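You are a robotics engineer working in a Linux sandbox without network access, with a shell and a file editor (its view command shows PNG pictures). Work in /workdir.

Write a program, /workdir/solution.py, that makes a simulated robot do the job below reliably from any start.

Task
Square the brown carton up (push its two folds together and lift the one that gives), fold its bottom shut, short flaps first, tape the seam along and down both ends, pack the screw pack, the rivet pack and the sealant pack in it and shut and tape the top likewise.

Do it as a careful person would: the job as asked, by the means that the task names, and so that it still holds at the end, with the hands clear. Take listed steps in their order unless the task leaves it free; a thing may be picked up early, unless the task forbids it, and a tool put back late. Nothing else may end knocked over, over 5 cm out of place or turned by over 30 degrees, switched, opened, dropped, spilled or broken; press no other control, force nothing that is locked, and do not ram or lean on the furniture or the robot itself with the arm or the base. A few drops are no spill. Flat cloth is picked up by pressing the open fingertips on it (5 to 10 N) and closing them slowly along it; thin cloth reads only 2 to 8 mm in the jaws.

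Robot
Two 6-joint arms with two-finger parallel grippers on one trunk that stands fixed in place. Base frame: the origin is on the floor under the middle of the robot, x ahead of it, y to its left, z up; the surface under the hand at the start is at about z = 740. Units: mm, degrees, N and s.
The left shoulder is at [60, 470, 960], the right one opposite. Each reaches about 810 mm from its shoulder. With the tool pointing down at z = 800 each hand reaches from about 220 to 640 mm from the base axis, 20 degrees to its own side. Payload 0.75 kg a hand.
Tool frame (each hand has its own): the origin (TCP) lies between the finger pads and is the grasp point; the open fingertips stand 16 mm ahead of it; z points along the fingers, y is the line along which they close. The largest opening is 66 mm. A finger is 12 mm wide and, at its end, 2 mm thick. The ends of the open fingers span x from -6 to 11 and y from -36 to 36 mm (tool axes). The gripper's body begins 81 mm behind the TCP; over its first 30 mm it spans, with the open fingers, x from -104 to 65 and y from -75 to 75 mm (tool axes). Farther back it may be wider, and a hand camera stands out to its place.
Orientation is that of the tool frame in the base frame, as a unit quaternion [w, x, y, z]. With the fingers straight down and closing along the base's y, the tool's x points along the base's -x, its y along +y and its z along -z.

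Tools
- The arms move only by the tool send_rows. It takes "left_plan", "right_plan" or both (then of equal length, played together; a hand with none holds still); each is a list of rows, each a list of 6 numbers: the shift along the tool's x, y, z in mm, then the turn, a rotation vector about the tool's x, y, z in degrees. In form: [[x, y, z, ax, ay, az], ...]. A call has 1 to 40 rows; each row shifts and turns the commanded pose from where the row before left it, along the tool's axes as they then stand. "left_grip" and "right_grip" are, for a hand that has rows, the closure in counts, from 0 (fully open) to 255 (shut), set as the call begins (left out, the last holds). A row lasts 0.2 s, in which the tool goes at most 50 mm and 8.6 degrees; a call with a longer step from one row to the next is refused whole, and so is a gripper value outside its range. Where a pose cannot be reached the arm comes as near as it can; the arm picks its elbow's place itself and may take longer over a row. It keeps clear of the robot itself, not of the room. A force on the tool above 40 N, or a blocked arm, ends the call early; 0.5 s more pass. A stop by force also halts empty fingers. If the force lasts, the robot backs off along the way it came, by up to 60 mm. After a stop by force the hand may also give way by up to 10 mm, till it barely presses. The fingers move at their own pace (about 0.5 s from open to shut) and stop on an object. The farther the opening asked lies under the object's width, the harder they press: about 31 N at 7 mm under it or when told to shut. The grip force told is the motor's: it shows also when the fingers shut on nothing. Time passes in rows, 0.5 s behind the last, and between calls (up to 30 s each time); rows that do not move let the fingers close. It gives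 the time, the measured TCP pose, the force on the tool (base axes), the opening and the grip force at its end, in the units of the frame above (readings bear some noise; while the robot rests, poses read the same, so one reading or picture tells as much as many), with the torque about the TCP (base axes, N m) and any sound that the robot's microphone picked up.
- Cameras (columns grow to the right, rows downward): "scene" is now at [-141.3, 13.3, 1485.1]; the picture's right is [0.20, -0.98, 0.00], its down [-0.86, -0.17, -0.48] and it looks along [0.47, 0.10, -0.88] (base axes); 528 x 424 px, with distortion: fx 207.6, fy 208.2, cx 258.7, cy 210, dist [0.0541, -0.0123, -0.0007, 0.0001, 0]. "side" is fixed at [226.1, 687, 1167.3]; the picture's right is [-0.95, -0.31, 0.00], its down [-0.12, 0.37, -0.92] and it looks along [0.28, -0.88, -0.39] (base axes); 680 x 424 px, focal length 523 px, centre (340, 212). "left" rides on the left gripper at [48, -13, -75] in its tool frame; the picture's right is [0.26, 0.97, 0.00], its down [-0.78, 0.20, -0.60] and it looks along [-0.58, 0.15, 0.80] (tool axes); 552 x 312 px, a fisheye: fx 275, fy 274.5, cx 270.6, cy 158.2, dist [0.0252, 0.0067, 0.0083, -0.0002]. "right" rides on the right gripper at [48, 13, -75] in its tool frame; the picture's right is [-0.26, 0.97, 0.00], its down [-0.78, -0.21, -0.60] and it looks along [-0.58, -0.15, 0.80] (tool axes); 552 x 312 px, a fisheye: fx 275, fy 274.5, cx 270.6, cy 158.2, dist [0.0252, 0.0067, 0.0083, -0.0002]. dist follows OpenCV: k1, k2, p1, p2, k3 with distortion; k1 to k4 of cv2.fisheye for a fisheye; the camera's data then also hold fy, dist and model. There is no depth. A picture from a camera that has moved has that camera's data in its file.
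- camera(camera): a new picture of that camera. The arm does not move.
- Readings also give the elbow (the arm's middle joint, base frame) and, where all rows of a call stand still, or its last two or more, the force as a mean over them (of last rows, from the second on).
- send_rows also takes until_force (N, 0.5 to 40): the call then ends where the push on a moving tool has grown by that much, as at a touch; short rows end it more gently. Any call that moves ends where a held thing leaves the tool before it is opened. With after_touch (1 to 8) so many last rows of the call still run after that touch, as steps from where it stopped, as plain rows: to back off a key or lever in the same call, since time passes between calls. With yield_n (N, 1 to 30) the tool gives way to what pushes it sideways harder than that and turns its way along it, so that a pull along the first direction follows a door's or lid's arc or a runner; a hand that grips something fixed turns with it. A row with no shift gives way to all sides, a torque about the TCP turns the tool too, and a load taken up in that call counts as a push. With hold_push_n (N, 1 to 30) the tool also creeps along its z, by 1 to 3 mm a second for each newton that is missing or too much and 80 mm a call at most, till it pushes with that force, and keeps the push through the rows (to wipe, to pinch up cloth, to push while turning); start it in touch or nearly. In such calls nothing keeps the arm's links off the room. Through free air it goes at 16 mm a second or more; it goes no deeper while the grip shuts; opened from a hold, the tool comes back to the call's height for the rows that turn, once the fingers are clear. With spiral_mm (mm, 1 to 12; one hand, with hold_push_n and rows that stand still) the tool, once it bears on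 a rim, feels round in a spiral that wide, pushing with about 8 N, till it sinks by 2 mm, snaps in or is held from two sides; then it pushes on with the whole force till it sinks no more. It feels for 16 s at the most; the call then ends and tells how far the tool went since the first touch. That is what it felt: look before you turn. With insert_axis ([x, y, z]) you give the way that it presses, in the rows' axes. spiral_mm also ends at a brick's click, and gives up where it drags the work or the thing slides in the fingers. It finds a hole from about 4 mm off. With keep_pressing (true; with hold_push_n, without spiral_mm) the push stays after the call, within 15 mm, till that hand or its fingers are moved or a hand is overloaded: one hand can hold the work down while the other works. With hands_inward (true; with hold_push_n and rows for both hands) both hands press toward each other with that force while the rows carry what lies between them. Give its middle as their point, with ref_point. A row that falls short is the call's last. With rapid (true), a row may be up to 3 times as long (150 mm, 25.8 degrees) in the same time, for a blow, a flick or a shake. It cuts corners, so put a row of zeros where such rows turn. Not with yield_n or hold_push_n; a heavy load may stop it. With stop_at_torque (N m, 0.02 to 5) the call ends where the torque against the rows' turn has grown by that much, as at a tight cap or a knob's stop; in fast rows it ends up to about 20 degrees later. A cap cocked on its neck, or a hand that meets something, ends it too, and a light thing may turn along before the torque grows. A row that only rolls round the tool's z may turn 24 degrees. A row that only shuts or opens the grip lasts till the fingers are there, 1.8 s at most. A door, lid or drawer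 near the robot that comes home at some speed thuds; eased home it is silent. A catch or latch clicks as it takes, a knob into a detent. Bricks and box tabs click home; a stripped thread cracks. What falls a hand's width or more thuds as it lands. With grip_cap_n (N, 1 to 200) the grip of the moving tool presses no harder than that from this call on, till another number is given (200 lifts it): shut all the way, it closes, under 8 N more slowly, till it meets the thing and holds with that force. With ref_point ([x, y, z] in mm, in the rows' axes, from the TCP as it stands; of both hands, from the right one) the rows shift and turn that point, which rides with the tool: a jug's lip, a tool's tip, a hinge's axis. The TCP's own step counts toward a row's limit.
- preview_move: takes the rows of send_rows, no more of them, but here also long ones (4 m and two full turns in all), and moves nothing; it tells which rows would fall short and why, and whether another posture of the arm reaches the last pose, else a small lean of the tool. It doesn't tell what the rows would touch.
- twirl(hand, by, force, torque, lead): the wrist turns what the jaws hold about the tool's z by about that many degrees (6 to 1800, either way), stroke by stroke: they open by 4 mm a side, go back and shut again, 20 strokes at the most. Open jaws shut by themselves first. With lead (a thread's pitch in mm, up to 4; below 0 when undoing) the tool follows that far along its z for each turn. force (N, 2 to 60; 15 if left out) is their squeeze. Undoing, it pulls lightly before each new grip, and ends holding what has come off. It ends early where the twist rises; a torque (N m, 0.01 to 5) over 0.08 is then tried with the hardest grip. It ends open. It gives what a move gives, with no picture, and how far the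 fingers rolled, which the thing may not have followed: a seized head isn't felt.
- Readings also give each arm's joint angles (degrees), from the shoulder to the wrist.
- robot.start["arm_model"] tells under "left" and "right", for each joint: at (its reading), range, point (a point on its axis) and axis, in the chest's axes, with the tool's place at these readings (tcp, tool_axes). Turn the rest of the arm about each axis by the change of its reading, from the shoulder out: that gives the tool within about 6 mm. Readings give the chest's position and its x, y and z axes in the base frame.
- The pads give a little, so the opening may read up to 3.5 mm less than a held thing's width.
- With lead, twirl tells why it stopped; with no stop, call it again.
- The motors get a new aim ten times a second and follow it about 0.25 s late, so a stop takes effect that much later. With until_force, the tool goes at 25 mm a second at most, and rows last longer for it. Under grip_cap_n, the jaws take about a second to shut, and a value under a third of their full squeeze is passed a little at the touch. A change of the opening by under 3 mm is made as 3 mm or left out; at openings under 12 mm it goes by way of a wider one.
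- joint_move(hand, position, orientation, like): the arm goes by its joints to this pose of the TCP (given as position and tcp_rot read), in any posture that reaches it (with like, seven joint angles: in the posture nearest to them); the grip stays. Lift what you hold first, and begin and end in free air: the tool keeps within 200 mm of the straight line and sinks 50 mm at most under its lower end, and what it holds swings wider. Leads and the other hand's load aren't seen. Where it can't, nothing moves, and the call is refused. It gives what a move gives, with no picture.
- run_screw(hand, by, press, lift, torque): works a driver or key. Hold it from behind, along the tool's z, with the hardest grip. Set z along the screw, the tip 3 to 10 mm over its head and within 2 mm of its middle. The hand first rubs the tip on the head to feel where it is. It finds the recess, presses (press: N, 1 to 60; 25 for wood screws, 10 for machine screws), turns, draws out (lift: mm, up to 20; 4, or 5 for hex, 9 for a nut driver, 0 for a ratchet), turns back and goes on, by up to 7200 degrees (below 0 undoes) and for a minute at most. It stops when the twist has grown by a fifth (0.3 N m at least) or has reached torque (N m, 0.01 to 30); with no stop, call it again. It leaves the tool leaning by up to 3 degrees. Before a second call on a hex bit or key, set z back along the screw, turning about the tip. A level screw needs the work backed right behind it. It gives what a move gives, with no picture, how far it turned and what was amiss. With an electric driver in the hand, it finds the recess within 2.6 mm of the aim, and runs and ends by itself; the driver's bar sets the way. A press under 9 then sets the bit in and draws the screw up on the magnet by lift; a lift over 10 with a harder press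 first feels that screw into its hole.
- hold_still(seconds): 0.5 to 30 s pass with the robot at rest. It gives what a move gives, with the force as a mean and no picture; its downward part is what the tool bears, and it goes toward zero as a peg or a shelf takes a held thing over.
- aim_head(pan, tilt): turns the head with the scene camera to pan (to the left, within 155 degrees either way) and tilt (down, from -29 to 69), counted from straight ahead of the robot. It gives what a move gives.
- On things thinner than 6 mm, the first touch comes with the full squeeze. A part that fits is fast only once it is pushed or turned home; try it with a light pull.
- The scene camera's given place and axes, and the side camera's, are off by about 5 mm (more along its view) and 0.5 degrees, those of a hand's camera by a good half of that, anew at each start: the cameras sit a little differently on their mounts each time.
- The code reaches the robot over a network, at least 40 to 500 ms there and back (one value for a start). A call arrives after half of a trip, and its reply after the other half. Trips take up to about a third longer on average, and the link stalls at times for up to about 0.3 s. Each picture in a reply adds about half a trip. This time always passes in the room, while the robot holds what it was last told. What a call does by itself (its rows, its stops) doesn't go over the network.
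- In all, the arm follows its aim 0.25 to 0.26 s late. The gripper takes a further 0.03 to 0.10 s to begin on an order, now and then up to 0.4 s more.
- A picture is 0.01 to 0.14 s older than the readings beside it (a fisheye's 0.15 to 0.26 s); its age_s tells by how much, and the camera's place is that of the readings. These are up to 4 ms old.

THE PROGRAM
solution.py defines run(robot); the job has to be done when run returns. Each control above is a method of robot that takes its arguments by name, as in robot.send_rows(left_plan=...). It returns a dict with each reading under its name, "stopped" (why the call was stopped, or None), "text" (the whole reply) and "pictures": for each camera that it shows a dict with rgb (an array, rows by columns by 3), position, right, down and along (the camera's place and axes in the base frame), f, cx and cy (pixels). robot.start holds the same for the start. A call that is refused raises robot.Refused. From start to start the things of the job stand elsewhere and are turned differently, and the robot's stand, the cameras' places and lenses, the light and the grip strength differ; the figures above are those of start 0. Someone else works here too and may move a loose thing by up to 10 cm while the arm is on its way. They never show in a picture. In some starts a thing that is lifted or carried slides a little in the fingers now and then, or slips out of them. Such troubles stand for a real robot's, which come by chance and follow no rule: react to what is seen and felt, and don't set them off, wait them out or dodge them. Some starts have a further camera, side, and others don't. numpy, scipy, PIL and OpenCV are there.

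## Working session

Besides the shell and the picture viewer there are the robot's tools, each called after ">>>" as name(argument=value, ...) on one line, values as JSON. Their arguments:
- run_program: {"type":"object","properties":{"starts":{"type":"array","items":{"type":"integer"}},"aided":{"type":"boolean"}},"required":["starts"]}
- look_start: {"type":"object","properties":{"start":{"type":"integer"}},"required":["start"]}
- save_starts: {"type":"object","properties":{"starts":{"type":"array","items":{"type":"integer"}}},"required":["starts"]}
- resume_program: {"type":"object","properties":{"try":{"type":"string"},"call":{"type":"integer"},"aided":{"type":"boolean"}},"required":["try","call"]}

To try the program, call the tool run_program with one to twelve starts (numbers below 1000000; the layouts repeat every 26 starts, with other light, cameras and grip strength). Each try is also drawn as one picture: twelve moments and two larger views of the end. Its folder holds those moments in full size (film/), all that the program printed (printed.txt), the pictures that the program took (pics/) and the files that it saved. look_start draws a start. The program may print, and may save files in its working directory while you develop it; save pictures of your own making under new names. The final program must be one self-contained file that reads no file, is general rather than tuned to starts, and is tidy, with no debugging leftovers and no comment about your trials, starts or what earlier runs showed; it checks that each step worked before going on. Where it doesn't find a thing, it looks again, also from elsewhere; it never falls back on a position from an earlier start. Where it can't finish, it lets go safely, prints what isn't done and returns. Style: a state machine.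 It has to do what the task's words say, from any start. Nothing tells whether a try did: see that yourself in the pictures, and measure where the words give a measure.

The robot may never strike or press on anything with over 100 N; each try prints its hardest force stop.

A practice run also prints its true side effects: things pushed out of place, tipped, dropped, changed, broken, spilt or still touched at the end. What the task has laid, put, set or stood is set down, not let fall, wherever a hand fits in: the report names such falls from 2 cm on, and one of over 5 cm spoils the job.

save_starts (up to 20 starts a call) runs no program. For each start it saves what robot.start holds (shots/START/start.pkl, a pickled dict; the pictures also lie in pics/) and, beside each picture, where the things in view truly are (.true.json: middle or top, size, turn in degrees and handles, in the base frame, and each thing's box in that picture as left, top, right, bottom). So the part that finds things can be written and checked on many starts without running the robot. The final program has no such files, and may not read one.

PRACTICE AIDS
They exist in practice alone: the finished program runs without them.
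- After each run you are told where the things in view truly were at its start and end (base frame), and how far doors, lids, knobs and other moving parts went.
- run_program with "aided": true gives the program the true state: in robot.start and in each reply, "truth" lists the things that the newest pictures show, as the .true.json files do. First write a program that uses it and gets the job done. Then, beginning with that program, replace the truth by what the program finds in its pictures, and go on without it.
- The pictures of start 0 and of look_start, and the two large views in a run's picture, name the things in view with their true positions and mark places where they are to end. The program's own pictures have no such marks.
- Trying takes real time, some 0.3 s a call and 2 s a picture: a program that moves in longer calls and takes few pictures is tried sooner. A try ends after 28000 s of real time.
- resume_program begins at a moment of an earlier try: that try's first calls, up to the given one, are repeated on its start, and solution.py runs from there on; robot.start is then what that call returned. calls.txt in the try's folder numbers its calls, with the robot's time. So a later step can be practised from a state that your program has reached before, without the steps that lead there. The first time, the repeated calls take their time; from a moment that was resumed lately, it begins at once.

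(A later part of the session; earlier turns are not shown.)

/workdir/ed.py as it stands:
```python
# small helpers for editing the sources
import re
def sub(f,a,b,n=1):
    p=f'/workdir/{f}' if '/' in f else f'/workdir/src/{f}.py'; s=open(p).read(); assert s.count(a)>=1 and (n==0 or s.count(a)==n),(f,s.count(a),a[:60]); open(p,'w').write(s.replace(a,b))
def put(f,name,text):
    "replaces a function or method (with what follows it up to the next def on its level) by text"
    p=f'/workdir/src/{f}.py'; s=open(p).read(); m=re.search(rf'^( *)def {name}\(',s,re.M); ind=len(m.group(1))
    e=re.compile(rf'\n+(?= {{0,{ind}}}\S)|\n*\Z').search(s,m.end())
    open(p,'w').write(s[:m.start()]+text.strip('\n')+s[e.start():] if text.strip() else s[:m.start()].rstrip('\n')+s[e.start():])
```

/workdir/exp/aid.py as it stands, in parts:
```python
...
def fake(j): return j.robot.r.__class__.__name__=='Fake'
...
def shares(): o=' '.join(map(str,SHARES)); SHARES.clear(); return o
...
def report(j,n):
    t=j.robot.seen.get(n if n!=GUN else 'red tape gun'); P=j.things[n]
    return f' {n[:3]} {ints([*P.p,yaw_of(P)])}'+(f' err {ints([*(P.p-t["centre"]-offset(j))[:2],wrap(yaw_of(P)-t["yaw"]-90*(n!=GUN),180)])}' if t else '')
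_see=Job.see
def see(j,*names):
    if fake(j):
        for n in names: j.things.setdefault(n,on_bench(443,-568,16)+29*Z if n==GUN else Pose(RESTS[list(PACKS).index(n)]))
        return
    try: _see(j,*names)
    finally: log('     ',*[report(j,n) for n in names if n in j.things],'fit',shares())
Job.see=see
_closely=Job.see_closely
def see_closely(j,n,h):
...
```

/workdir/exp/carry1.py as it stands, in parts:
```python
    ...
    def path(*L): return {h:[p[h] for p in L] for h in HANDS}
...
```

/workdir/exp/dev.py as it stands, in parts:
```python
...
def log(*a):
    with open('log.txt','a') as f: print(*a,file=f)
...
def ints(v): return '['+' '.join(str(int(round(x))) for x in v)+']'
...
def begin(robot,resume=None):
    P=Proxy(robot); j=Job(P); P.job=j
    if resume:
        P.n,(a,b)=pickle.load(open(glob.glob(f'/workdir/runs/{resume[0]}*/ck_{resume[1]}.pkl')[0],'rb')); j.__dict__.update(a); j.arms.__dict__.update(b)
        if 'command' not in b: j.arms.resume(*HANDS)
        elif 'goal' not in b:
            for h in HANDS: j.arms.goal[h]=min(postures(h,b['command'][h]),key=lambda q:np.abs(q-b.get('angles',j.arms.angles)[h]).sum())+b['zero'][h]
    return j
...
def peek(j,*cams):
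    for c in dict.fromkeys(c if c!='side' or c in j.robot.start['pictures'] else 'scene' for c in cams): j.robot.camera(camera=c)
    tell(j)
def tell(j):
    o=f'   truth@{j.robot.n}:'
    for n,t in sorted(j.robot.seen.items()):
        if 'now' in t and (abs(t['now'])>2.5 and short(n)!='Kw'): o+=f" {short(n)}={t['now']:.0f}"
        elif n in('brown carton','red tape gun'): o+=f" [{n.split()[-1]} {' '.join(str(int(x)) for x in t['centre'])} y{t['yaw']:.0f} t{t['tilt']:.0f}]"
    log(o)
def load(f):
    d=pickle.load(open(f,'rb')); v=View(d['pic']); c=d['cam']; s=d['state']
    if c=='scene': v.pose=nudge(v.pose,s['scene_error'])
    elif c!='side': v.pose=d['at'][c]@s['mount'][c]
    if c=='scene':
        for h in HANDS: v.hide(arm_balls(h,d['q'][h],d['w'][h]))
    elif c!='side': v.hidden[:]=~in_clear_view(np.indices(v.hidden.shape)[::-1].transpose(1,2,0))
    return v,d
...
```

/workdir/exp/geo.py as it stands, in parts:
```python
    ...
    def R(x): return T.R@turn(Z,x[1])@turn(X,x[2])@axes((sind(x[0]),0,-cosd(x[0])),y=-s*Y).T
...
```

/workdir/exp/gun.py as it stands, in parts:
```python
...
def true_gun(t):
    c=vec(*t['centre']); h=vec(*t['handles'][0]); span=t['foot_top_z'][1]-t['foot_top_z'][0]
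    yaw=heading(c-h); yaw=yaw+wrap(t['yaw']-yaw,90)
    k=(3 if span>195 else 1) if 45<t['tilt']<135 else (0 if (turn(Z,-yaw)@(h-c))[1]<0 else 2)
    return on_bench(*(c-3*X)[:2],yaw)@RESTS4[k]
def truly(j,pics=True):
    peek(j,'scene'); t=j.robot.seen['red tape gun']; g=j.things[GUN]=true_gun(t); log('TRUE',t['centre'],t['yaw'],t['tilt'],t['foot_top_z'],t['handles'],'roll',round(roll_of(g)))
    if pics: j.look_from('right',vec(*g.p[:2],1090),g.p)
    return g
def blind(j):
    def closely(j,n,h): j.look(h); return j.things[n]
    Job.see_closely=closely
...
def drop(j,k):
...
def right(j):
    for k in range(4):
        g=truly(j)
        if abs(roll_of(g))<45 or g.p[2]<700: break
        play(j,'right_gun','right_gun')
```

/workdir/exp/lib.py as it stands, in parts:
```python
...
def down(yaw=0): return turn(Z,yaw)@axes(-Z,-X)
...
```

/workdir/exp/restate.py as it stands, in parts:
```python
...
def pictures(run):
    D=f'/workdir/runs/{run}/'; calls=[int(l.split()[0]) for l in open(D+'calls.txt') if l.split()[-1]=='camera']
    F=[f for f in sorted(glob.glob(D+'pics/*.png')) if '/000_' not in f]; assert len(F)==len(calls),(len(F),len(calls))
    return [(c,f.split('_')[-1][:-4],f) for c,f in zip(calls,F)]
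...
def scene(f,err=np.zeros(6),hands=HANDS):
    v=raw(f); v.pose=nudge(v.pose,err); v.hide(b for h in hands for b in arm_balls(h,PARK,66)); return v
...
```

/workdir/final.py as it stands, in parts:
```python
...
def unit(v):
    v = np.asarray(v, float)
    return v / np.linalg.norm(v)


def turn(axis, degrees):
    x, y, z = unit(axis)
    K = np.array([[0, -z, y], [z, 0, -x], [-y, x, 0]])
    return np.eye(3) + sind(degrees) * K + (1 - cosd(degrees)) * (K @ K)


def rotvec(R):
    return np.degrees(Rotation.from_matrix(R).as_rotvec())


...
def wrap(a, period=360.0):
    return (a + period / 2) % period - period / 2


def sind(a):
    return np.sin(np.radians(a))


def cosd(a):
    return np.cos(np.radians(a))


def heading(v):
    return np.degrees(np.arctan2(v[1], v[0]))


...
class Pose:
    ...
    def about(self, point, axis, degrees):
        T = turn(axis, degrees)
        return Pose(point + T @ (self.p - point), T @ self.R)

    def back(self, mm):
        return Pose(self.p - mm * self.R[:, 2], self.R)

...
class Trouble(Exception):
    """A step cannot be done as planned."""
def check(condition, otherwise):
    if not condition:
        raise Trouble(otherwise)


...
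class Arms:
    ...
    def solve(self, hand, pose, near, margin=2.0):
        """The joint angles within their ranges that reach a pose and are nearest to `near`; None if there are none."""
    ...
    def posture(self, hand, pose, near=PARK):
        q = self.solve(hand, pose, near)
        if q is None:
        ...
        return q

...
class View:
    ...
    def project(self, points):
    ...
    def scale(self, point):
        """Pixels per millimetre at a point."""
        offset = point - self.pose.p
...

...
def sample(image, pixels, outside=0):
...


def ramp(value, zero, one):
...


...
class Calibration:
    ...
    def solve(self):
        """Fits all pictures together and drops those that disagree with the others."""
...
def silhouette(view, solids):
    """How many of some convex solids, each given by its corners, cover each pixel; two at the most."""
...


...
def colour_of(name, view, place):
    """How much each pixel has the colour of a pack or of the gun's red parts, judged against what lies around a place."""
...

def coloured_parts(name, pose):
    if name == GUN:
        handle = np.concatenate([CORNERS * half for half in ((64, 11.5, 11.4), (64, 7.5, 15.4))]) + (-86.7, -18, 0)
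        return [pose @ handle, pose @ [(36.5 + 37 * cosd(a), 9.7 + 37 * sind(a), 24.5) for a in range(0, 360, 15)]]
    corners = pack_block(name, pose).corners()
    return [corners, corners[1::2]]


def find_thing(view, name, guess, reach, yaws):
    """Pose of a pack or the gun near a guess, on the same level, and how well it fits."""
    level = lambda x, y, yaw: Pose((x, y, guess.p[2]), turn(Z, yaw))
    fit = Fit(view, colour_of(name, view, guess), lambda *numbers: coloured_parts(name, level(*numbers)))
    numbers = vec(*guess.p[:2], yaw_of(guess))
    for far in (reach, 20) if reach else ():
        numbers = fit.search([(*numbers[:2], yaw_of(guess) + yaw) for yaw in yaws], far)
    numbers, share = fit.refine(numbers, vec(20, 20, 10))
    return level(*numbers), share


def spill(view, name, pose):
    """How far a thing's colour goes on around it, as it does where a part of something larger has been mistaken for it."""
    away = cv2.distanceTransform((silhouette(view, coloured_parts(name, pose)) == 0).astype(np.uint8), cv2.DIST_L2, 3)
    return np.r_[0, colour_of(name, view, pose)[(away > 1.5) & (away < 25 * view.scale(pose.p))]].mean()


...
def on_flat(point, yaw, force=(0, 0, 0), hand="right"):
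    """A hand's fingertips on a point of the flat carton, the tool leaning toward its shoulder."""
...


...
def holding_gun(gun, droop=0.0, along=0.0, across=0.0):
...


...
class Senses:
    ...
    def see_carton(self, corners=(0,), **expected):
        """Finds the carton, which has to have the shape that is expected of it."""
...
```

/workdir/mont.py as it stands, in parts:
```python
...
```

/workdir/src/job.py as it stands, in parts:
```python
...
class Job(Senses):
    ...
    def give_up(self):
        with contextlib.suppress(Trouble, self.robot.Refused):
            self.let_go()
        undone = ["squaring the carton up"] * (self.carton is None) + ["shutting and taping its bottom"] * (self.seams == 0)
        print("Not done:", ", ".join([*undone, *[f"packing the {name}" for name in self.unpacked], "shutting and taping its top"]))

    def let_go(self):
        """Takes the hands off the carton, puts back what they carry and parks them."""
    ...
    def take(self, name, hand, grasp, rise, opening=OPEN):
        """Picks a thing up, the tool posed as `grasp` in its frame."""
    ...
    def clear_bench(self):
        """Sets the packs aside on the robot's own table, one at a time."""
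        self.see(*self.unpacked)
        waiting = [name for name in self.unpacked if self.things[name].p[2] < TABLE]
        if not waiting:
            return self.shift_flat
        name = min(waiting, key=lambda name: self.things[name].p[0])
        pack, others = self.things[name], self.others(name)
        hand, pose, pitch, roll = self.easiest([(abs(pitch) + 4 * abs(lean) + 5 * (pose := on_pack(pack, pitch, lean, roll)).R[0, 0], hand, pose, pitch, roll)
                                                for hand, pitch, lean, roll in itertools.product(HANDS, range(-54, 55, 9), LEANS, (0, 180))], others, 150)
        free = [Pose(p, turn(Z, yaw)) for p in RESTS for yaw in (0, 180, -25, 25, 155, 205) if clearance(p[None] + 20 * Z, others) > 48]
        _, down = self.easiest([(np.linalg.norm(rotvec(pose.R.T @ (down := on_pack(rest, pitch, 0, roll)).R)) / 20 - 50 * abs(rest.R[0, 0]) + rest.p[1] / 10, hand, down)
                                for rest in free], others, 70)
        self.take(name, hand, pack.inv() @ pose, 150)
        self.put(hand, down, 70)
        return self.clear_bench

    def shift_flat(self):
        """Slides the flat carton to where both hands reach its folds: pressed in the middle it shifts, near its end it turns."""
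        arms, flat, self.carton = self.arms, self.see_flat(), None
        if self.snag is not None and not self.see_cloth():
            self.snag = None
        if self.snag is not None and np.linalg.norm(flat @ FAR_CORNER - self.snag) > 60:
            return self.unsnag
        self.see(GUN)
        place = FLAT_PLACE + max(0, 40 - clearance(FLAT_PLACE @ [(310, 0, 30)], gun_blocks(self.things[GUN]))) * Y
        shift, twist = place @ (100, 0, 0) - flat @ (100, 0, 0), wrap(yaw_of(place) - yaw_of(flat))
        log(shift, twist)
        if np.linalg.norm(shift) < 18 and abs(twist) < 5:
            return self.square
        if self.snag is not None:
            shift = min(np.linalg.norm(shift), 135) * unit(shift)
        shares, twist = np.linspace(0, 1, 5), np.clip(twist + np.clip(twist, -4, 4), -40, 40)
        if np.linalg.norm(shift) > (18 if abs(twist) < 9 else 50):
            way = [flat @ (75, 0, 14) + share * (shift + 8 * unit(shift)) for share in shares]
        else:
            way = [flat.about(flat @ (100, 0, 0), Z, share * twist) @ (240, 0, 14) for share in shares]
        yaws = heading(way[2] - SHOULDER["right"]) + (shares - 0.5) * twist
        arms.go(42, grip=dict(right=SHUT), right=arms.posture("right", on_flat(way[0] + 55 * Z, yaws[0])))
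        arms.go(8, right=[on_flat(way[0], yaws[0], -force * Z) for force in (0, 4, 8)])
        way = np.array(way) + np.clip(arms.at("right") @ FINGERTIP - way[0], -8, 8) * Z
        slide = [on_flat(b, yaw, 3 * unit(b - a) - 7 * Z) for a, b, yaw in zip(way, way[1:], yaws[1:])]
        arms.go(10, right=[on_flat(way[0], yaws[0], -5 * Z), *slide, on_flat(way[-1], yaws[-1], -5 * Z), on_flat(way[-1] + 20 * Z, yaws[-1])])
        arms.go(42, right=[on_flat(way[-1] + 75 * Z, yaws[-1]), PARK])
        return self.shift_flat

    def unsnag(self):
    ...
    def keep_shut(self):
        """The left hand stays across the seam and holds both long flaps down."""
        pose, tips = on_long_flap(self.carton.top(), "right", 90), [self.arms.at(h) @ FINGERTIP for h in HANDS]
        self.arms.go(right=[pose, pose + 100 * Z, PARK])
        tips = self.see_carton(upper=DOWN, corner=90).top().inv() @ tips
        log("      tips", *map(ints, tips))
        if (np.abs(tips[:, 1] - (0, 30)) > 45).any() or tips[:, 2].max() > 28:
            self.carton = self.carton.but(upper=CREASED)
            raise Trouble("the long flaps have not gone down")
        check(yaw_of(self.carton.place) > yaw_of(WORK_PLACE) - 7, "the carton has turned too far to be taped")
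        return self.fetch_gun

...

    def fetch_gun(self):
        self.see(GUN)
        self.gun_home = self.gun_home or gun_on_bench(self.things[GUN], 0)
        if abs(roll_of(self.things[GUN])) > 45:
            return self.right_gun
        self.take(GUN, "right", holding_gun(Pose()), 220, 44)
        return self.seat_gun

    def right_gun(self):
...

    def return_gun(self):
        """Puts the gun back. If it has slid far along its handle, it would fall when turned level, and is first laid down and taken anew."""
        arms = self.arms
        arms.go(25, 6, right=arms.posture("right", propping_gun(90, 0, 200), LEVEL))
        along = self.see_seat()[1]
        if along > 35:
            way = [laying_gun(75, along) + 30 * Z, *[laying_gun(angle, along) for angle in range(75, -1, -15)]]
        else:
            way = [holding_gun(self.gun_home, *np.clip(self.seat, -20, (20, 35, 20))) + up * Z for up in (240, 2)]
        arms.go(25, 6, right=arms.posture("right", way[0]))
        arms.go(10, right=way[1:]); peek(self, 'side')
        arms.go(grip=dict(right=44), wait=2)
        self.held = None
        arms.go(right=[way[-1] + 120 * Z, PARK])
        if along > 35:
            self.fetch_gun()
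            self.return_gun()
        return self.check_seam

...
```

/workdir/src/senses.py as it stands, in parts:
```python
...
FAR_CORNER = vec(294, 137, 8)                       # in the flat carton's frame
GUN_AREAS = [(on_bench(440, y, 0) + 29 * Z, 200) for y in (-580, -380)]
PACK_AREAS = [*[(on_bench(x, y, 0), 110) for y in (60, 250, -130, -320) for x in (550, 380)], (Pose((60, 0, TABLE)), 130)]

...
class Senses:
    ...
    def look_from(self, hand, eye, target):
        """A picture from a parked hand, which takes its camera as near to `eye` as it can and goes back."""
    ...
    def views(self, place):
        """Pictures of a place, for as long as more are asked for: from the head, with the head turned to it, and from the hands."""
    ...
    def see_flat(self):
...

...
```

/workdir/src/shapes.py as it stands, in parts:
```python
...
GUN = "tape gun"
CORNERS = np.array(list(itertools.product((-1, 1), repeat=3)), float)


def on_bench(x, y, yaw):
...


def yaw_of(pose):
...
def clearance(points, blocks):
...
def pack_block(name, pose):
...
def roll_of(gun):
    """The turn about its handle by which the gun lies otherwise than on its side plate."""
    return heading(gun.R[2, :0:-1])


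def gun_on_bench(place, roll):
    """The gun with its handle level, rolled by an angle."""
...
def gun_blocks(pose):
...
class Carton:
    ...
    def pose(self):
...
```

View /workdir/v/a.png

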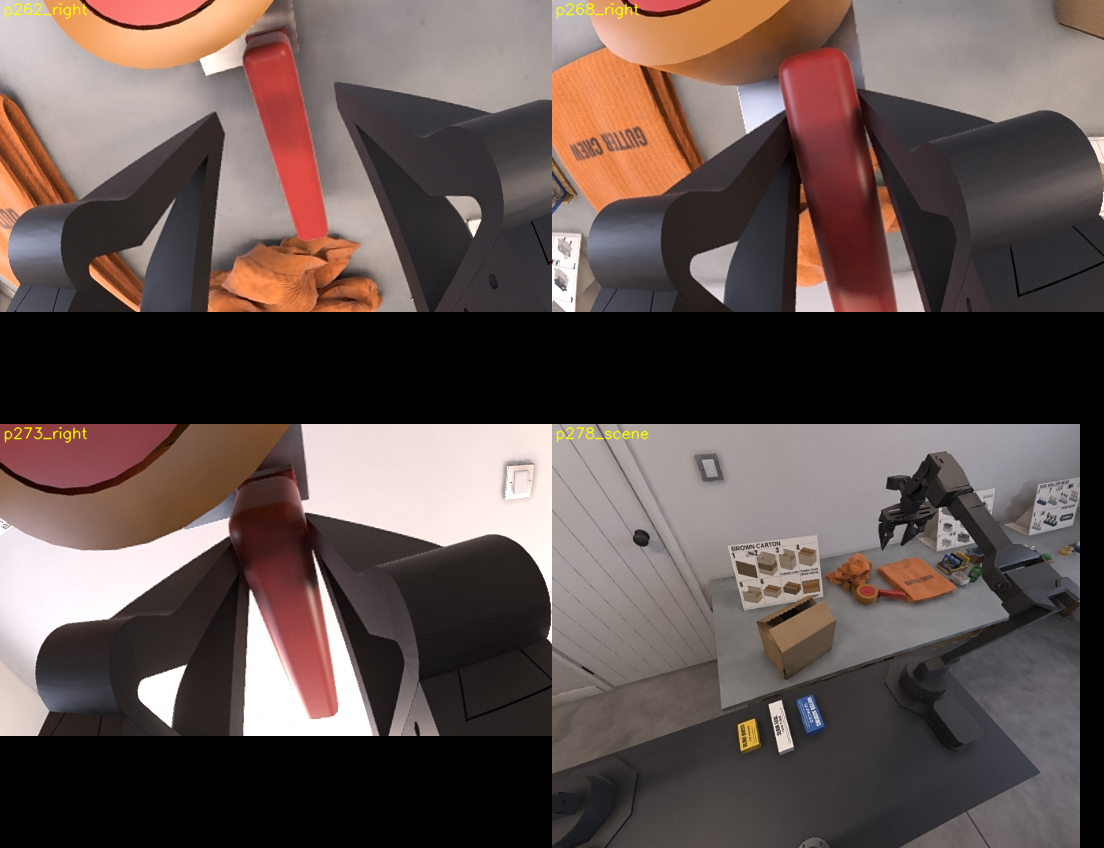

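```bash
cd /workdir && cat >> exp/gun.py <<'X'
def wrong(j,a0,a1,e):
    arms=j.arms; end=Pose(R=turn(Z,e)); grasp=holding_gun(Pose(),0,17).about(GUN_HANDLE,X,-a0)@end
    way=[gun_on_bench(j.gun_home@end@Pose(R=turn(Z,180)),a)@grasp+3*Z for a in np.linspace(a0,a1,5)]
    j.take(GUN,'right',grasp,160,56); arms.go(25,right=arms.posture('right',way[0]+160*Z)); arms.go(12,5,right=way)
    arms.go(grip=dict(right=50),wait=2); j.held=None; arms.go(20,right=[way[-1].back(50),way[-1].back(50)+130*Z,PARK])
X
cat > solution.py <<'X'
import sys; sys.path.insert(0,'/workdir/exp')
from gun import *
def run(robot):
    j=begin(robot,('114_start262',215)); j.arms.opening['right']=0; j.arms.opening['left']=66; j.robot.quiet=True; j.let_go(); blind(j)
    right(j); log('to C'); wrong(j,0,80,0); truly(j); log('to B'); wrong(j,90,144,0); right(j)
    log('to C'); wrong(j,0,80,0); right(j)
X
```

```text
(no output)
```

>>> resume_program(try="114_start262", call=215, aided=true)

```text
start 262: the program crashed; ended at 537 s after 55 calls; force stops 0; side effects: parcel screws is still touched; parcel rivets is still touched; parcel sealant is still touched; picture: runs/119_start262/film.png
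truly, at the start (base frame, mm): brown carton middle [519.0, -160.0, 742.0], turned -111.0 degrees; screw pack middle [329.0, 69.0, 760.0], turned 140.0 degrees; brown carton inside top [478.0, -144.0, 828.0], turned -111.0 degrees; rivet pack middle [476.0, 123.0, 758.0], turned -118.0 degrees; sealant pack middle [469.0, 36.0, 757.0], turned -80.0 degrees; brown carton back bottom flap middle [372.0, -286.0, 752.0], turned to 0.0 degrees (shut 90.0, open 0.0); brown carton front bottom flap middle [432.0, -127.0, 742.0], turned to 0.0 degrees (shut 90.0, open 0.0); brown carton left bottom flap middle [448.0, -96.0, 749.0], turned to 0.0 degrees (shut 90.0, open 0.0); brown carton right bottom flap middle [363.0, -320.0, 745.0], turned to -0.0 degrees (shut 90.0, open 0.0); brown carton back wall middle [460.0, -319.0, 752.0], turned to 178.0 degrees (shut 90.0, open 0.0); brown carton left wall middle [532.0, -127.0, 749.0], turned to 2.0 degrees (shut 90.0, open 0.0); brown carton back top flap middle [548.0, -352.0, 752.0], turned to 0.0 degrees (shut 90.0, open 0.0); brown carton front top flap middle [607.0, -193.0, 742.0], turned to 0.0 degrees (shut 90.0, open 0.0); brown carton left top flap middle [616.0, -159.0, 749.0], turned to 0.0 degrees (shut 90.0, open 0.0)
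truly, at the end (base frame, mm): brown carton middle [317.0, -176.0, 876.0], turned -69.0 degrees; screw pack middle [81.0, -92.0, 853.0], turned 90.0 degrees; brown carton inside top [398.0, -145.0, 921.0], turned -69.0 degrees; rivet pack middle [85.0, 87.0, 851.0], turned -90.0 degrees; sealant pack middle [81.0, -3.0, 850.0], turned -90.0 degrees; brown carton right bottom flap middle [429.0, -220.0, 924.0], turned to 88.9 degrees (shut 90.0, open 0.0); brown carton right wall middle [443.0, -261.0, 876.0], turned to 87.9 degrees (shut 90.0, open 0.0); brown carton front bottom flap middle [349.0, -164.0, 953.0], turned to 53.0 degrees (shut 90.0, open 0.0); brown carton back bottom flap middle [449.0, -131.0, 953.0], turned to 53.0 degrees (shut 90.0, open 0.0); brown carton right top flap middle [443.0, -261.0, 787.0], turned to 0.4 degrees (shut 90.0, open 0.0)
truly, parts that move: brown carton back bottom flap turns from 90 (shut) to 0 (open) degrees: 0 at the start, 0 to 90.3 on the way, 53 at the end; brown carton front bottom flap turns from 90 (shut) to 0 (open) degrees: 0 at the start, 0 to 90.3 on the way, 53 at the end; brown carton left bottom flap turns from 90 (shut) to 0 (open) degrees: 0 at the start, 0 to 90 on the way, 88.9 at the end; brown carton right bottom flap turns from 90 (shut) to 0 (open) degrees: -0 at the start, -0 to 90 on the way, 88.9 at the end; brown carton back wall turns from 90 (shut) to 0 (open) degrees: 178 at the start, 92.1 to 178 on the way, 92.1 at the end; brown carton left wall turns from 90 (shut) to 0 (open) degrees: 2 at the start, 2 to 87.9 on the way, 87.9 at the end; brown carton back top flap turns from 90 (shut) to 0 (open) degrees: 0 at the start, 0 to 1.4 on the way, 0.7 at the end; brown carton front top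 flap turns from 90 (shut) to 0 (open) degrees: 0 at the start, 0 to 2 on the way, 1.4 at the end
Traceback (most recent call last):
  File "solution.py", line 5, in run
    right(j); log('to C'); wrong(j,0,80,0); truly(j); log('to B'); wrong(j,90,144,0); right(j)
                                            ~~~~~^^^
  File "/workdir/exp/gun.py", line 10, in truly
    peek(j,'scene'); t=j.robot.seen['red tape gun']; g=j.things[GUN]=true_gun(t); log('TRUE',t['centre'],t['yaw'],t['tilt'],t['foot_top_z'],t['handles'],'roll',round(roll_of(g)))
                       ~~~~~~~~~~~~^^^^^^^^^^^^^^^^
KeyError: 'red tape gun'
```

```bash
cd /workdir && cut -c1-170 runs/119*/log.txt | grep -av "^   truth\|checkpoint\|seat\|droop"; ls runs/119*/p*.png | tr '\n' ' ' | sed 's/runs.119_start262.//g'
```

```text
TRUE [502.0, -580.0, 789.0] 103.0 90 [676.0, 903.0] [[524.0, -671.0, 772.0]] roll -90
-- right_gun
TRUE [475.0, -589.0, 769.0] -172.0 0 [740.0, 798.0] [[565.0, -558.0, 769.0]] roll 0
to C
p225_scene.png p228_right.png p233_right.png p236_right.png p241_scene.png p242_right.png p245_scene.png p246_right.png p250_scene.png p253_right.png p258_right.png p261_right.png p270_scene.png 
```

```bash
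cd /workdir && ./mont.py v/a.png 2 1 $(ls runs/119*/p*.png | tail -4)
```

```text
(848, 1104, 3)
```

View /workdir/v/a.png

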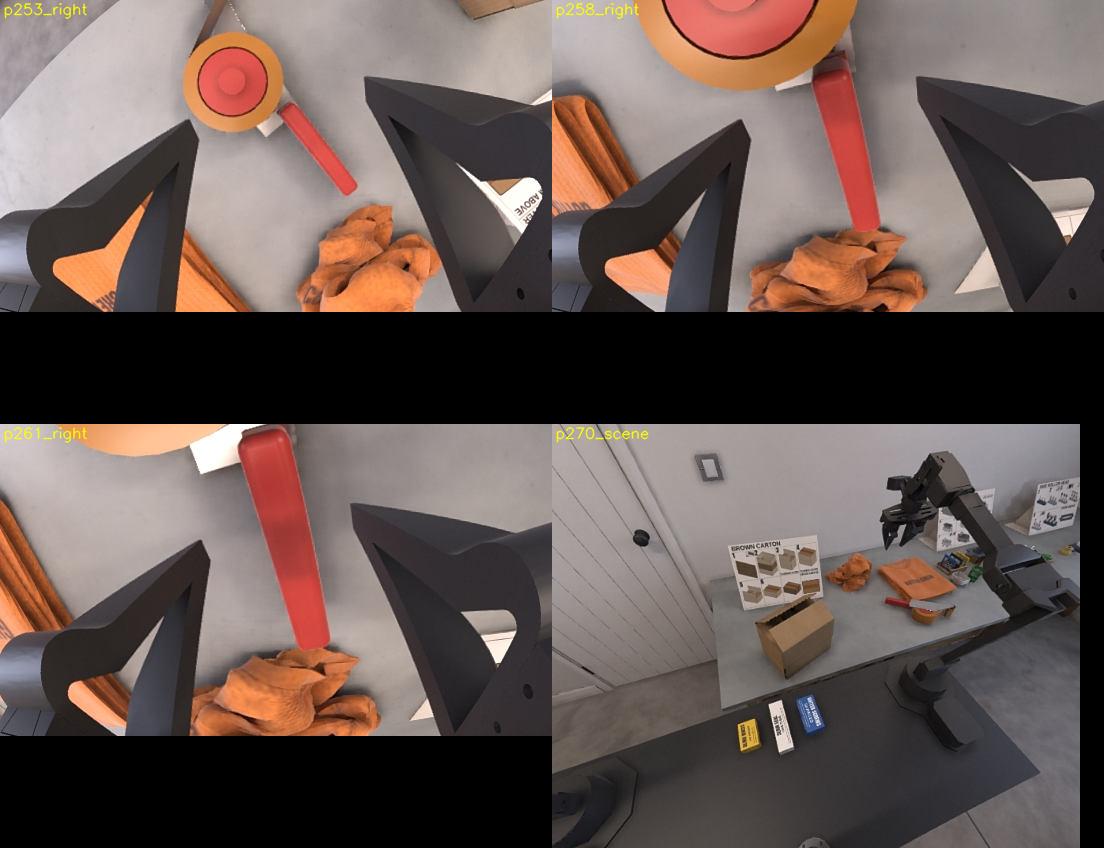

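```bash
cd /workdir && tail -2 runs/119*/calls.txt; python3 - <<'X'
import sys; sys.path.insert(0,'/workdir/exp')
from restate import *
ims=[]
for f,c in (('runs/119_start262/p270_scene.png',(370,185)),('runs/119_start262/p225_scene.png',(315,180)),('runs/117_start262/p233_scene.png',(315,185)),('runs/118_start262/p278_scene.png',(320,170))):
    im=cv2.imread(f)[c[1]-35:c[1]+35,c[0]-50:c[0]+50]; ims.append(cv2.resize(im,None,fx=4,fy=4,interpolation=cv2.INTER_CUBIC))
cv2.imwrite('v/a.png',np.hstack(ims))
v,d=load('runs/119_start262/p250_scene.pkl')
g=on_bench(472,-589,-172)+29*Z
for n,p in dict(rolltop=(37,9+46,24),rollside=(37+52,9,0),rollside2=(37,9+52,0),hub=(37,9,24),handle=(-80,-18,10)).items():
    px=v.project(g@[p]); print(n,[round(float(sample(i,px)[0]),2) for i in (v.red,v.yellow,v.brown,v.off_brown,v.light)])
for n,p in dict(shirt=(680,-800,770),crumpled=(780,-600,790),card=(400,-160,900)).items():
    px=v.project([p]); print(n,[round(float(sample(i,px)[0]),2) for i in (v.red,v.yellow,v.brown,v.off_brown,v.light)])
v,d=load('runs/119_start262/p253_right.pkl')
for n,p in dict(rolltop=(37,9+46,24),hub=(37,9,24),handle=(-80,-18,10)).items():
    px=v.project(g@[p]); print(n,[round(float(sample(i,px)[0]),2) for i in (v.red,v.yellow,v.brown,v.off_brown,v.light)])
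X
```

```text
269 536.7 s send_rows
270 536.8 s camera
rolltop [0.36, 0.37, 0.51, 0.1, 0.91]
rollside [0.41, 0.6, 0.72, 0.01, 0.34]
rollside2 [0.75, 0.31, 0.67, 0.45, 0.91]
hub [0.95, 0.07, 0.58, 0.75, 0.92]
handle [0.88, 0.08, 0.55, 0.69, 0.84]
shirt [0.44, 0.4, 0.57, 0.15, 1.08]
crumpled [0.53, 0.57, 0.77, 0.13, 0.84]
card [0.19, 0.28, 0.33, 0.0, 0.9]
rolltop [0.32, 0.43, 0.53, 0.03, 1.15]
hub [0.83, 0.06, 0.51, 0.66, 1.12]
handle [0.89, 0.07, 0.55, 0.7, 1.07]
```

View /workdir/v/a.png

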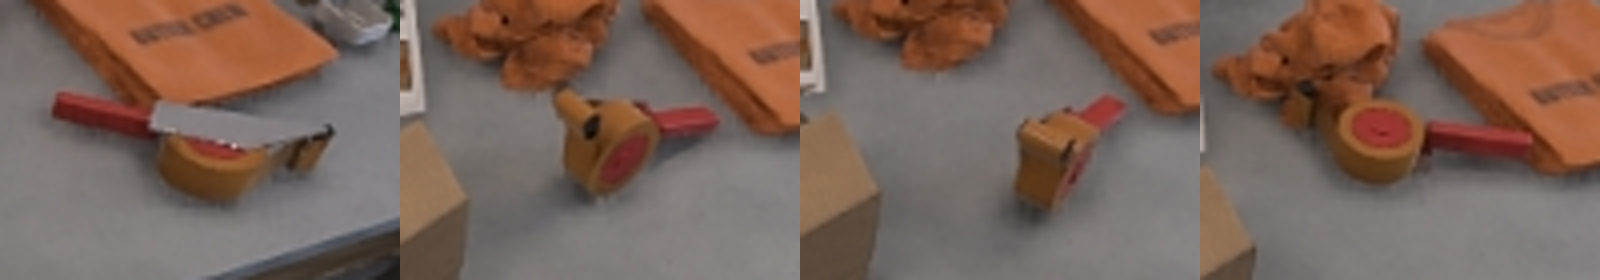

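```bash
cd /workdir && python3 - <<'X'
from ed import *
sub('shapes','''CORNERS = np.array(list(itertools.product((-1, 1), repeat=3)), float)
''','''CORNERS = np.array(list(itertools.product((-1, 1), repeat=3)), float)
GUN_RESTS = [Pose(height * Z, turn(Y, -pitch) @ turn(X, roll)) for roll, pitch, height in ((0, 0, 29), (90, 7, 47), (180, 0, 29), (-90, 21, 49))]
''')
put('fit','coloured_parts','''
def disc(radius, z):
    """Points round the axis of the gun's roll."""
    return [(36.5 + radius * cosd(a), 9.7 + radius * sind(a), z) for a in range(0, 360, 15)]


def coloured_parts(name, pose):
    if name == GUN:
        handle = np.concatenate([CORNERS * half for half in ((64, 11.5, 11.4), (64, 7.5, 15.4))]) + (-86.7, -18, 0)
        return [pose @ handle, pose @ disc(37, 24.5)]
    corners = pack_block(name, pose).corners()
    return [corners, corners[1::2]]
''')
sub('fit','''    """Pose of a pack or the gun near a guess, on the same level, and how well it fits."""
    level = lambda x, y, yaw: Pose((x, y, guess.p[2]), turn(Z, yaw))
    fit = Fit(view, colour_of(name, view, guess), lambda *numbers: coloured_parts(name, level(*numbers)))
''','''    """Pose of a pack or the gun near a guess, lying as in that, and how well it fits. The hub counts only where it is uppermost."""
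    level = lambda x, y, yaw: Pose((x, y, guess.p[2]), turn(Z, yaw - yaw_of(guess)) @ guess.R)
    fit = Fit(view, colour_of(name, view, guess), lambda *numbers: coloured_parts(name, level(*numbers))[:2 if guess.R[2, 2] > 0.5 else 1])
''')
sub('fit','''def spill(view''','''def likeness(view, gun):
    """How well the red and the brown of a picture agree with those of the gun, its parts painted from the farthest on."""
    eye, (handle, hub) = gun.inv() @ view.pose.p, coloured_parts(GUN, gun)
    plate, roll = gun @ (CORNERS * (88, 28, 1.5) + (60, -14, -27.5)), gun @ (disc(52, -24) + disc(52, 24))
    parts = [(plate, 1), (gun @ disc(37, -24.5), 2), (roll, 3), (hub, 2)][::1 if eye[2] > 0 else -1]
    parts.insert(0 if eye[0] > -20 else 4, (handle, 2))
    painted = np.zeros(view.light.shape, np.uint8)
    for corners, colour in parts:
        painted[silhouette(view, [corners]) > 0] = colour
    near = (cv2.distanceTransform((painted == 0).astype(np.uint8), cv2.DIST_L2, 3) < 40 * view.scale(gun.p)) & (view.hidden < 0.5)
    red, is_red, is_tape = colour_of(GUN, view, gun)[near], painted[near] == 2, painted[near] == 3
    tape = ramp(view.brown[near], 0.3, 0.42) * (1 - red)
    return (red[is_red].sum() + tape[is_tape].sum() / 3) / (np.maximum(red, is_red).sum() + is_tape.sum() / 3 + 20)


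def find_gun(view, places, reach, rests):
    """The gun's pose near one of some places, lying in one of the given ways, and its likeness."""
    guns = [find_thing(view, GUN, on_bench(*place[:2], yaw) @ rest, reach, range(-90, 90, 12))[0]
            for place, rest, yaw in itertools.product(places, rests, (0, 180))]
    return max(((gun, likeness(view, gun)) for gun in guns), key=lambda found: found[1])


def spill(view''')
X
cat > exp/guntest.py <<'X'
import sys,time; sys.path.insert(0,'/workdir/exp')
from restate import *
from gun import true_gun
AREAS=[(460,-700),(460,-420),(460,-120)]
def show(v,places,reach,tag,t=None):
    t0=time.time(); R=[find_gun(v,places,reach,[r]) for r in GUN_RESTS]; g,l=max(R,key=lambda r:r[1])
    print(tag,'ACBD'[np.argmax([r[1] for r in R])],np.round([r[1] for r in R],2).tolist(),ints([*g.p[:2],yaw_of(g)]),'true' if t else '',*([round(roll_of(t)),ints([*t.p[:2],yaw_of(t)])] if t else []),f'{time.time()-t0:.1f}s'); return g
if __name__=='__main__':
  for f in sys.argv[1:]:
    v,d=load(f); t=d['truth'].get('red tape gun'); t=t and true_gun(t)
    show(v,*((AREAS,200) if d['cam']=='scene' else ([v.pose.p],150)),f[5:8]+f[-15:-4],t)
X
python3 exp/guntest.py runs/117*/p{225,228,233,236,258,261}*.pkl runs/118*/p278*.pkl runs/119*/p270*.pkl
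```

```text
117/p225_scene D [0.25, 0.34, 0.29, 0.5] [496 -597 104] true -90 [499 -580 103] 3.4s
117/p228_right D [0.35, 0.82, 0.43, 0.84] [499 -581 103] true -90 [499 -580 103] 1.4s
117/p233_scene C [0.19, 0.26, 0.18, 0.19] [466 -818 -111] true -90 [441 -596 122] 3.5s
117/p236_right D [0.28, 0.78, 0.6, 0.83] [441 -597 122] true -90 [441 -596 122] 1.4s
117/p258_scene A [0.72, 0.59, 0.55, 0.45] [472 -588 -175] true 0 [474 -588 -173] 3.4s
117/p261_right A [0.93, 0.64, 0.58, 0.58] [474 -588 -174] true 0 [474 -588 -173] 1.4s
118/p278_scene A [0.78, 0.49, 0.5, 0.47] [584 -629 59]  3.5s
119/p270_scene B [0.39, 0.45, 0.63, 0.38] [419 -753 -131]  3.6s
```

```bash
cd /workdir && cat > /tmp/a.py <<'X'
import sys; sys.path.insert(0,'/workdir/exp')
from guntest import *
from multiprocessing import Pool
def one(run):
    P=[p for p in pictures(run) if p[1]=='scene']; o=[]
    for c,h,f in P[::9]:
        v=scene(f); old=max((find_thing(v,GUN,*a,range(-90,270,12)) for a in GUN_AREAS),key=lambda r:r[1]-spill(v,GUN,r[0]))
        g,l=find_gun(v,AREAS,200,GUN_RESTS[:1]); d=np.linalg.norm(g.p-old[0].p); o.append(f'{l:.2f}'+('' if d<4 else f'!{d:.0f}/{old[1]:.2f}'))
    return run+' '+' '.join(o)
for r in Pool(6).map(one,[f'114_start{n}' for n in range(260,272) if n!=262]): print(r)
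X
nproc; python3 /tmp/a.py; ls shots | wc -l; ls runs/103_start236 runs/105_start240 | head -20
```

```text
2
114_start260 0.77 0.77 0.78 0.77 0.77 0.18 0.77
114_start261 0.79 0.79 0.80 0.79 0.81 0.81 0.80
114_start263 0.75 0.75 0.75 0.74 0.77 0.19!43/0.03 0.76
114_start264 0.67 0.67 0.68 0.68 0.67 0.61 0.68
114_start265 0.74 0.74 0.74 0.73 0.73 0.73 0.75
114_start266 0.75 0.76 0.75 0.74 0.74 0.75 0.02!253/0.00 0.74
114_start267 0.78 0.78 0.78 0.77 0.78 0.71 0.78
114_start268 0.75 0.76 0.76 0.76 0.18!18/0.15 0.26
114_start269 0.75 0.75 0.74 0.75 0.25 0.75
114_start270 0.78 0.76 0.76 0.77 0.76 0.75 0.76!177/0.96 0.72!68/0.00
114_start271 0.72 0.73 0.73 0.73 0.38!177/1.00 0.38!177/1.00
32
runs/103_start236:
calls.txt
film.png
printed.txt
solution.py

runs/105_start240:
calls.txt
ck_106.pkl
ck_108.pkl
ck_115.pkl
ck_122.pkl
ck_129.pkl
ck_132.pkl
ck_147.pkl
ck_157.pkl
ck_164.pkl
ck_171.pkl
ck_185.pkl
ck_203.pkl
```

```bash
cd /workdir && python3 - <<'X'
from ed import *
sub('senses','''GUN_AREAS = [(on_bench(440, y, 0) + 29 * Z, 200) for y in (-580, -380)]
''','''GUN_PLACES = [(460, y) for y in (-700, -420, -120)]
''')
put('senses','see','''
    def see_packs(self, names):
        """Finds packs, wherever they lie within reach."""
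        for name in names:
            for view in self.views(self.things.get(name, PACK_AREAS[0][0])):
                found = [find_thing(view, name, *area, range(-90, 90, 12)) for area in PACK_AREAS]
                fits = [share - spill(view, name, pose) - ramp(pose.p[0], 660, 740) for pose, share in found]
                if max(fits) > 0.55:
                    self.things[name] = found[np.argmax(fits)][0]
                    break
            else:
                raise Trouble(f"the {name} is not to be seen")

    def see_gun(self):
        """Finds the gun. If it does not lie on its plate, the hand looks at it from the side where its hub seems to be."""
        for view in self.views(self.things.get(GUN, on_bench(*GUN_PLACES[0], 0))):
            gun, like = find_gun(view, GUN_PLACES, 200, GUN_RESTS[:1])
            if like < 0.55:
                gun, like = find_gun(view, GUN_PLACES, 200, GUN_RESTS[1:])
                if like > 0.4:
                    gun, like = find_gun(self.look_from("right", vec(*(gun @ (0, 0, 150))[:2], 1090), gun.p), [gun.p], 100, GUN_RESTS)
            log("      gun", ints([*gun.p[:2], yaw_of(gun), roll_of(gun), 100 * like]))
            if like > 0.55:
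                self.things[GUN] = gun
                return gun
        raise Trouble("the tape gun is not to be seen")
''')
sub('job','self.see(*self.unpacked)','self.see_packs(self.unpacked)',2)
sub('job','''        self.see(GUN)
        place = FLAT_PLACE + max(0, 40 - clearance(FLAT_PLACE @ [(310, 0, 30)], gun_blocks(self.things[GUN]))) * Y
''','''        place = FLAT_PLACE + max(0, 40 - clearance(FLAT_PLACE @ [(310, 0, 30)], gun_blocks(self.see_gun()))) * Y
''')
sub('job','''        arms, flat, self.carton = self.arms, self.see_flat(), None
''','''        flat, self.carton = self.see_flat(), None
''')
sub('job','''        yaws = heading(way[2] - SHOULDER["right"]) + (shares - 0.5) * twist
        arms.go(42, grip=dict(right=SHUT), right=arms.posture("right", on_flat(way[0] + 55 * Z, yaws[0])))
        arms.go(8, right=[on_flat(way[0], yaws[0], -force * Z) for force in (0, 4, 8)])
        way = np.array(way) + np.clip(arms.at("right") @ FINGERTIP - way[0], -8, 8) * Z
        slide = [on_flat(b, yaw, 3 * unit(b - a) - 7 * Z) for a, b, yaw in zip(way, way[1:], yaws[1:])]
        arms.go(10, right=[on_flat(way[0], yaws[0], -5 * Z), *slide, on_flat(way[-1], yaws[-1], -5 * Z), on_flat(way[-1] + 20 * Z, yaws[-1])])
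        arms.go(42, right=[on_flat(way[-1] + 75 * Z, yaws[-1]), PARK])
        return self.shift_flat
''','''        self.slide(way, twist)
        return self.shift_flat

    def slide(self, way, twist=0):
        """The right hand presses its fingertips on a thing and draws it along a way."""
        arms, yaws = self.arms, heading(np.mean(way, 0) - SHOULDER["right"]) + np.linspace(-0.5, 0.5, len(way)) * twist
        arms.go(42, grip=dict(right=SHUT), right=arms.posture("right", on_flat(way[0] + 55 * Z, yaws[0])))
        arms.go(8, right=[on_flat(way[0], yaws[0], -force * Z) for force in (0, 4, 8)])
        way = np.array(way) + np.clip(arms.at("right") @ FINGERTIP - way[0], -8, 8) * Z
        drawing = [on_flat(b, yaw, 3 * unit(b - a) - 7 * Z) for a, b, yaw in zip(way, way[1:], yaws[1:])]
        arms.go(10, right=[on_flat(way[0], yaws[0], -5 * Z), *drawing, on_flat(way[-1], yaws[-1], -5 * Z), on_flat(way[-1] + 20 * Z, yaws[-1])])
        arms.go(42, right=[on_flat(way[-1] + 75 * Z, yaws[-1]), PARK])
''')
put('job','fetch_gun','''
    def fetch_gun(self):
        gun = self.see_gun()
        self.gun_home = self.gun_home or gun_on_bench(gun, 0)
        check(not roll_of(gun), "the tape gun does not lie on its plate")
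        self.take(GUN, "right", holding_gun(Pose()), 220, 44)
        return self.seat_gun
''')
put('job','right_gun','')
sub('job','''        if along > 35:
            self.fetch_gun()
            self.return_gun()
        return self.check_seam
''','''        return self.retrieve_gun if self.gun_astray() else self.check_seam

    def gun_astray(self):
        off = self.gun_home.inv() @ self.see_gun()
        return np.linalg.norm(off.p) > 35 or np.linalg.norm(rotvec(off.R)) > 20

    def retrieve_gun(self):
        """A gun that has gone astray is drawn within reach, rolled on to its plate and carried to its place."""
        gun = self.things[GUN]
        if self.arms.solve("right", holding_gun(gun) + 220 * Z, PARK) is None and gun.p[0] > 450:
            top = gun @ (37, 9, 0) + (52 if roll_of(gun) % 180 else 26) * Z
            self.slide([top + way * unit((SHOULDER["right"] - top) * (1, 1, 0)) for way in (0, 55, 110)])
        elif roll_of(gun):
            self.roll_gun(roll_of(gun))
        else:
            self.fetch_gun()
            return self.return_gun
        return self.retrieve_gun if self.gun_astray() else self.recover

    def roll_gun(self, roll):
        """Takes the gun to its own place and there rolls it, till it tips over on to its next side."""
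        arms, end = self.arms, Pose(R=turn(Z, 180 * (roll == 90)))
        grasp = holding_gun(Pose(), 0, 17).about(GUN_HANDLE, X, -roll) @ end
        angles = np.linspace(roll, 0.4 * roll if roll % 180 else -100, 5)
        way = [gun_on_bench(self.gun_home @ end @ Pose(R=turn(Z, 180)), angle) @ grasp + 3 * Z for angle in angles]
        self.take(GUN, "right", grasp, 160, 56)
        arms.go(25, right=arms.posture("right", way[0] + 160 * Z))
        arms.go(12, 5, right=way); peek(self, 'scene')
        arms.go(grip=dict(right=50), wait=2)
        self.held = None
        arms.go(20, right=[way[-1].back(50), way[-1].back(50) + 130 * Z, PARK])
''')
sub('job','''If it has slid far along its handle, it would fall when turned level, and is first laid down and taken anew."""''','''If it has slid far along its handle, it would fall when turned level, and is first laid down."""''')
sub('job','''        self.let_go()
        last = self.carton
''','''        self.let_go()
        if self.gun_home and self.gun_astray():
            return self.retrieve_gun
        last = self.carton
''')
sub('job','''        if name == GUN:
            self.return_gun()
''','''        if name == GUN and not roll_of(self.things[GUN]):
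            self.return_gun()
''')
sub('shapes','''    """The turn about its handle by which the gun lies otherwise than on its side plate."""
    return heading(gun.R[2, :0:-1])''','''    """The turn about its handle, in whole quarters, by which the gun lies otherwise than on its side plate."""
    return wrap(90 * round(heading(gun.R[2, :0:-1]) / 90))''')
sub('exp/aid.py','''_see=Job.see
def see(j,*names):
    if fake(j):
        for n in names: j.things.setdefault(n,on_bench(443,-568,16)+29*Z if n==GUN else Pose(RESTS[list(PACKS).index(n)]))
        return
    try: _see(j,*names)
    finally: log('     ',*[report(j,n) for n in names if n in j.things],'fit',shares())
Job.see=see
''','''_see=Job.see_packs
def see(j,names):
    if fake(j):
        for n in names: j.things.setdefault(n,Pose(RESTS[list(PACKS).index(n)]))
        return
    try: _see(j,names)
    finally: log('     ',*[report(j,n) for n in names if n in j.things],'fit',shares())
Job.see_packs=see
_see_gun=Job.see_gun
def see_gun(j):
    if fake(j): return j.things.setdefault(GUN,on_bench(443,-568,16)+29*Z)
    try: return _see_gun(j)
    finally: shares(); tell(j)
Job.see_gun=see_gun
''')
X
grep -n "GUN_AREAS\|self.see(" src/*.py; sed -n '/def see_closely/,/return pose/p' src/senses.py
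```

```text
    def see_closely(self, name, hand):
        """The pose of a thing that has to lie still under the hand that is about to take it."""
        view, last = self.look(hand), self.things[name]
        pose, share = max((find_thing(view, name, last, reach, range(-12, 13, 6)) for reach in (0, 40)), key=lambda found: found[1])
        check(share > 0.38 and np.linalg.norm(pose.p - last.p) < 25, f"the {name} is no longer where it was")
        return pose
```

```bash
cd /workdir && python3 - <<'X'
from ed import *
sub('job','''holding_gun(gun) + 220 * Z, PARK) is None and gun.p[0] > 450:''','''holding_gun(gun_on_bench(gun, 0)) + 220 * Z, PARK) is None:''')
sub('job','''            self.fetch_gun()
            return self.return_gun
''','''            self.fetch_gun()
            self.put_gun_down()
''')
sub('job','''            self.return_gun()
''','''            self.put_gun_down()
''')
sub('job','''    def return_gun(self):
        """Puts the gun back. If it has slid far along its handle, it would fall when turned level, and is first laid down."""''','''    def return_gun(self):
        self.put_gun_down()
        return self.retrieve_gun if self.gun_astray() else self.check_seam

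    def put_gun_down(self):
        """A gun that has slid far along its handle would fall when turned level; it is laid down nose first, not yet in its place."""''')
sub('job','''        arms.go(right=[way[-1] + 120 * Z, PARK])
        return self.retrieve_gun if self.gun_astray() else self.check_seam
''','''        arms.go(right=[way[-1] + 120 * Z, PARK])
''')
X
cat >> exp/gun.py <<'X'
def retrieve(j):
    for k in range(6):
        try:
            if not j.gun_astray(): log('HOME'); return True
            j.retrieve_gun()
        except Trouble as e: log('!!',e); j.let_go()
X
cat > solution.py <<'X'
import sys; sys.path.insert(0,'/workdir/exp')
from gun import *
def run(robot):
    j=begin(robot,('114_start262',215)); j.arms.opening['right']=0; j.arms.opening['left']=66; j.robot.quiet=True; j.let_go()
    if not retrieve(j): return
    j.see_carton(upper=SPRUNG)
    for k in (2,0,3,1,4,5):
        log('DROP',k); drop(j,k)
        if not retrieve(j): return
X
```

```text
(no output)
```

>>> resume_program(try="114_start262", call=215, aided=true)

```text
start 262: the program ran to its end; ended at 1028 s after 265 calls; force stops 2, the hardest at 41 N; side effects: parcel screws is still touched; parcel rivets is still touched; parcel sealant is still touched; picture: runs/120_start262/film.png
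truly, at the start (base frame, mm): brown carton middle [519.0, -160.0, 742.0], turned -111.0 degrees; screw pack middle [329.0, 69.0, 760.0], turned 140.0 degrees; brown carton inside top [478.0, -144.0, 828.0], turned -111.0 degrees; rivet pack middle [476.0, 123.0, 758.0], turned -118.0 degrees; sealant pack middle [469.0, 36.0, 757.0], turned -80.0 degrees; brown carton back bottom flap middle [372.0, -286.0, 752.0], turned to 0.0 degrees (shut 90.0, open 0.0); brown carton front bottom flap middle [432.0, -127.0, 742.0], turned to 0.0 degrees (shut 90.0, open 0.0); brown carton left bottom flap middle [448.0, -96.0, 749.0], turned to 0.0 degrees (shut 90.0, open 0.0); brown carton right bottom flap middle [363.0, -320.0, 745.0], turned to -0.0 degrees (shut 90.0, open 0.0); brown carton back wall middle [460.0, -319.0, 752.0], turned to 178.0 degrees (shut 90.0, open 0.0); brown carton left wall middle [532.0, -127.0, 749.0], turned to 2.0 degrees (shut 90.0, open 0.0); brown carton back top flap middle [548.0, -352.0, 752.0], turned to 0.0 degrees (shut 90.0, open 0.0); brown carton front top flap middle [607.0, -193.0, 742.0], turned to 0.0 degrees (shut 90.0, open 0.0); brown carton left top flap middle [616.0, -159.0, 749.0], turned to 0.0 degrees (shut 90.0, open 0.0)
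truly, at the end (base frame, mm): brown carton middle [267.0, -228.0, 876.0], turned -67.0 degrees; screw pack middle [81.0, -92.0, 853.0], turned 90.0 degrees; brown carton inside top [346.0, -194.0, 921.0], turned -67.0 degrees; rivet pack middle [85.0, 87.0, 851.0], turned -90.0 degrees; sealant pack middle [80.0, -3.0, 850.0], turned -90.0 degrees; brown carton right bottom flap middle [380.0, -269.0, 924.0], turned to 88.9 degrees (shut 90.0, open 0.0); brown carton right wall middle [395.0, -310.0, 876.0], turned to 87.7 degrees (shut 90.0, open 0.0); brown carton front bottom flap middle [298.0, -215.0, 953.0], turned to 52.9 degrees (shut 90.0, open 0.0); brown carton back bottom flap middle [397.0, -180.0, 953.0], turned to 53.1 degrees (shut 90.0, open 0.0); brown carton right top flap middle [395.0, -309.0, 787.0], turned to 0.4 degrees (shut 90.0, open 0.0); brown carton back wall middle [429.0, -167.0, 876.0], turned to 92.3 degrees (shut 90.0, open 0.0); brown carton left bottom flap middle [316.0, -125.0, 924.0], turned to 88.9 degrees (shut 90.0, open 0.0); red tape gun middle [461.0, -618.0, 768.0], turned 3.0 degrees
truly, parts that move: brown carton back bottom flap turns from 90 (shut) to 0 (open) degrees: 0 at the start, 0 to 90.3 on the way, 53.1 at the end; brown carton front bottom flap turns from 90 (shut) to 0 (open) degrees: 0 at the start, 0 to 90.3 on the way, 52.9 at the end; brown carton left bottom flap turns from 90 (shut) to 0 (open) degrees: 0 at the start, 0 to 90 on the way, 88.9 at the end; brown carton right bottom flap turns from 90 (shut) to 0 (open) degrees: -0 at the start, -0 to 90 on the way, 88.9 at the end; brown carton back wall turns from 90 (shut) to 0 (open) degrees: 178 at the start, 92.1 to 178 on the way, 92.3 at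 the end; brown carton left wall turns from 90 (shut) to 0 (open) degrees: 2 at the start, 2 to 87.9 on the way, 87.7 at the end; brown carton back top flap turns from 90 (shut) to 0 (open) degrees: 0 at the start, 0 to 1.4 on the way, 0.4 at the end; brown carton front top flap turns from 90 (shut) to 0 (open) degrees: 0 at the start, 0 to 2 on the way, 1.5 at the end
```

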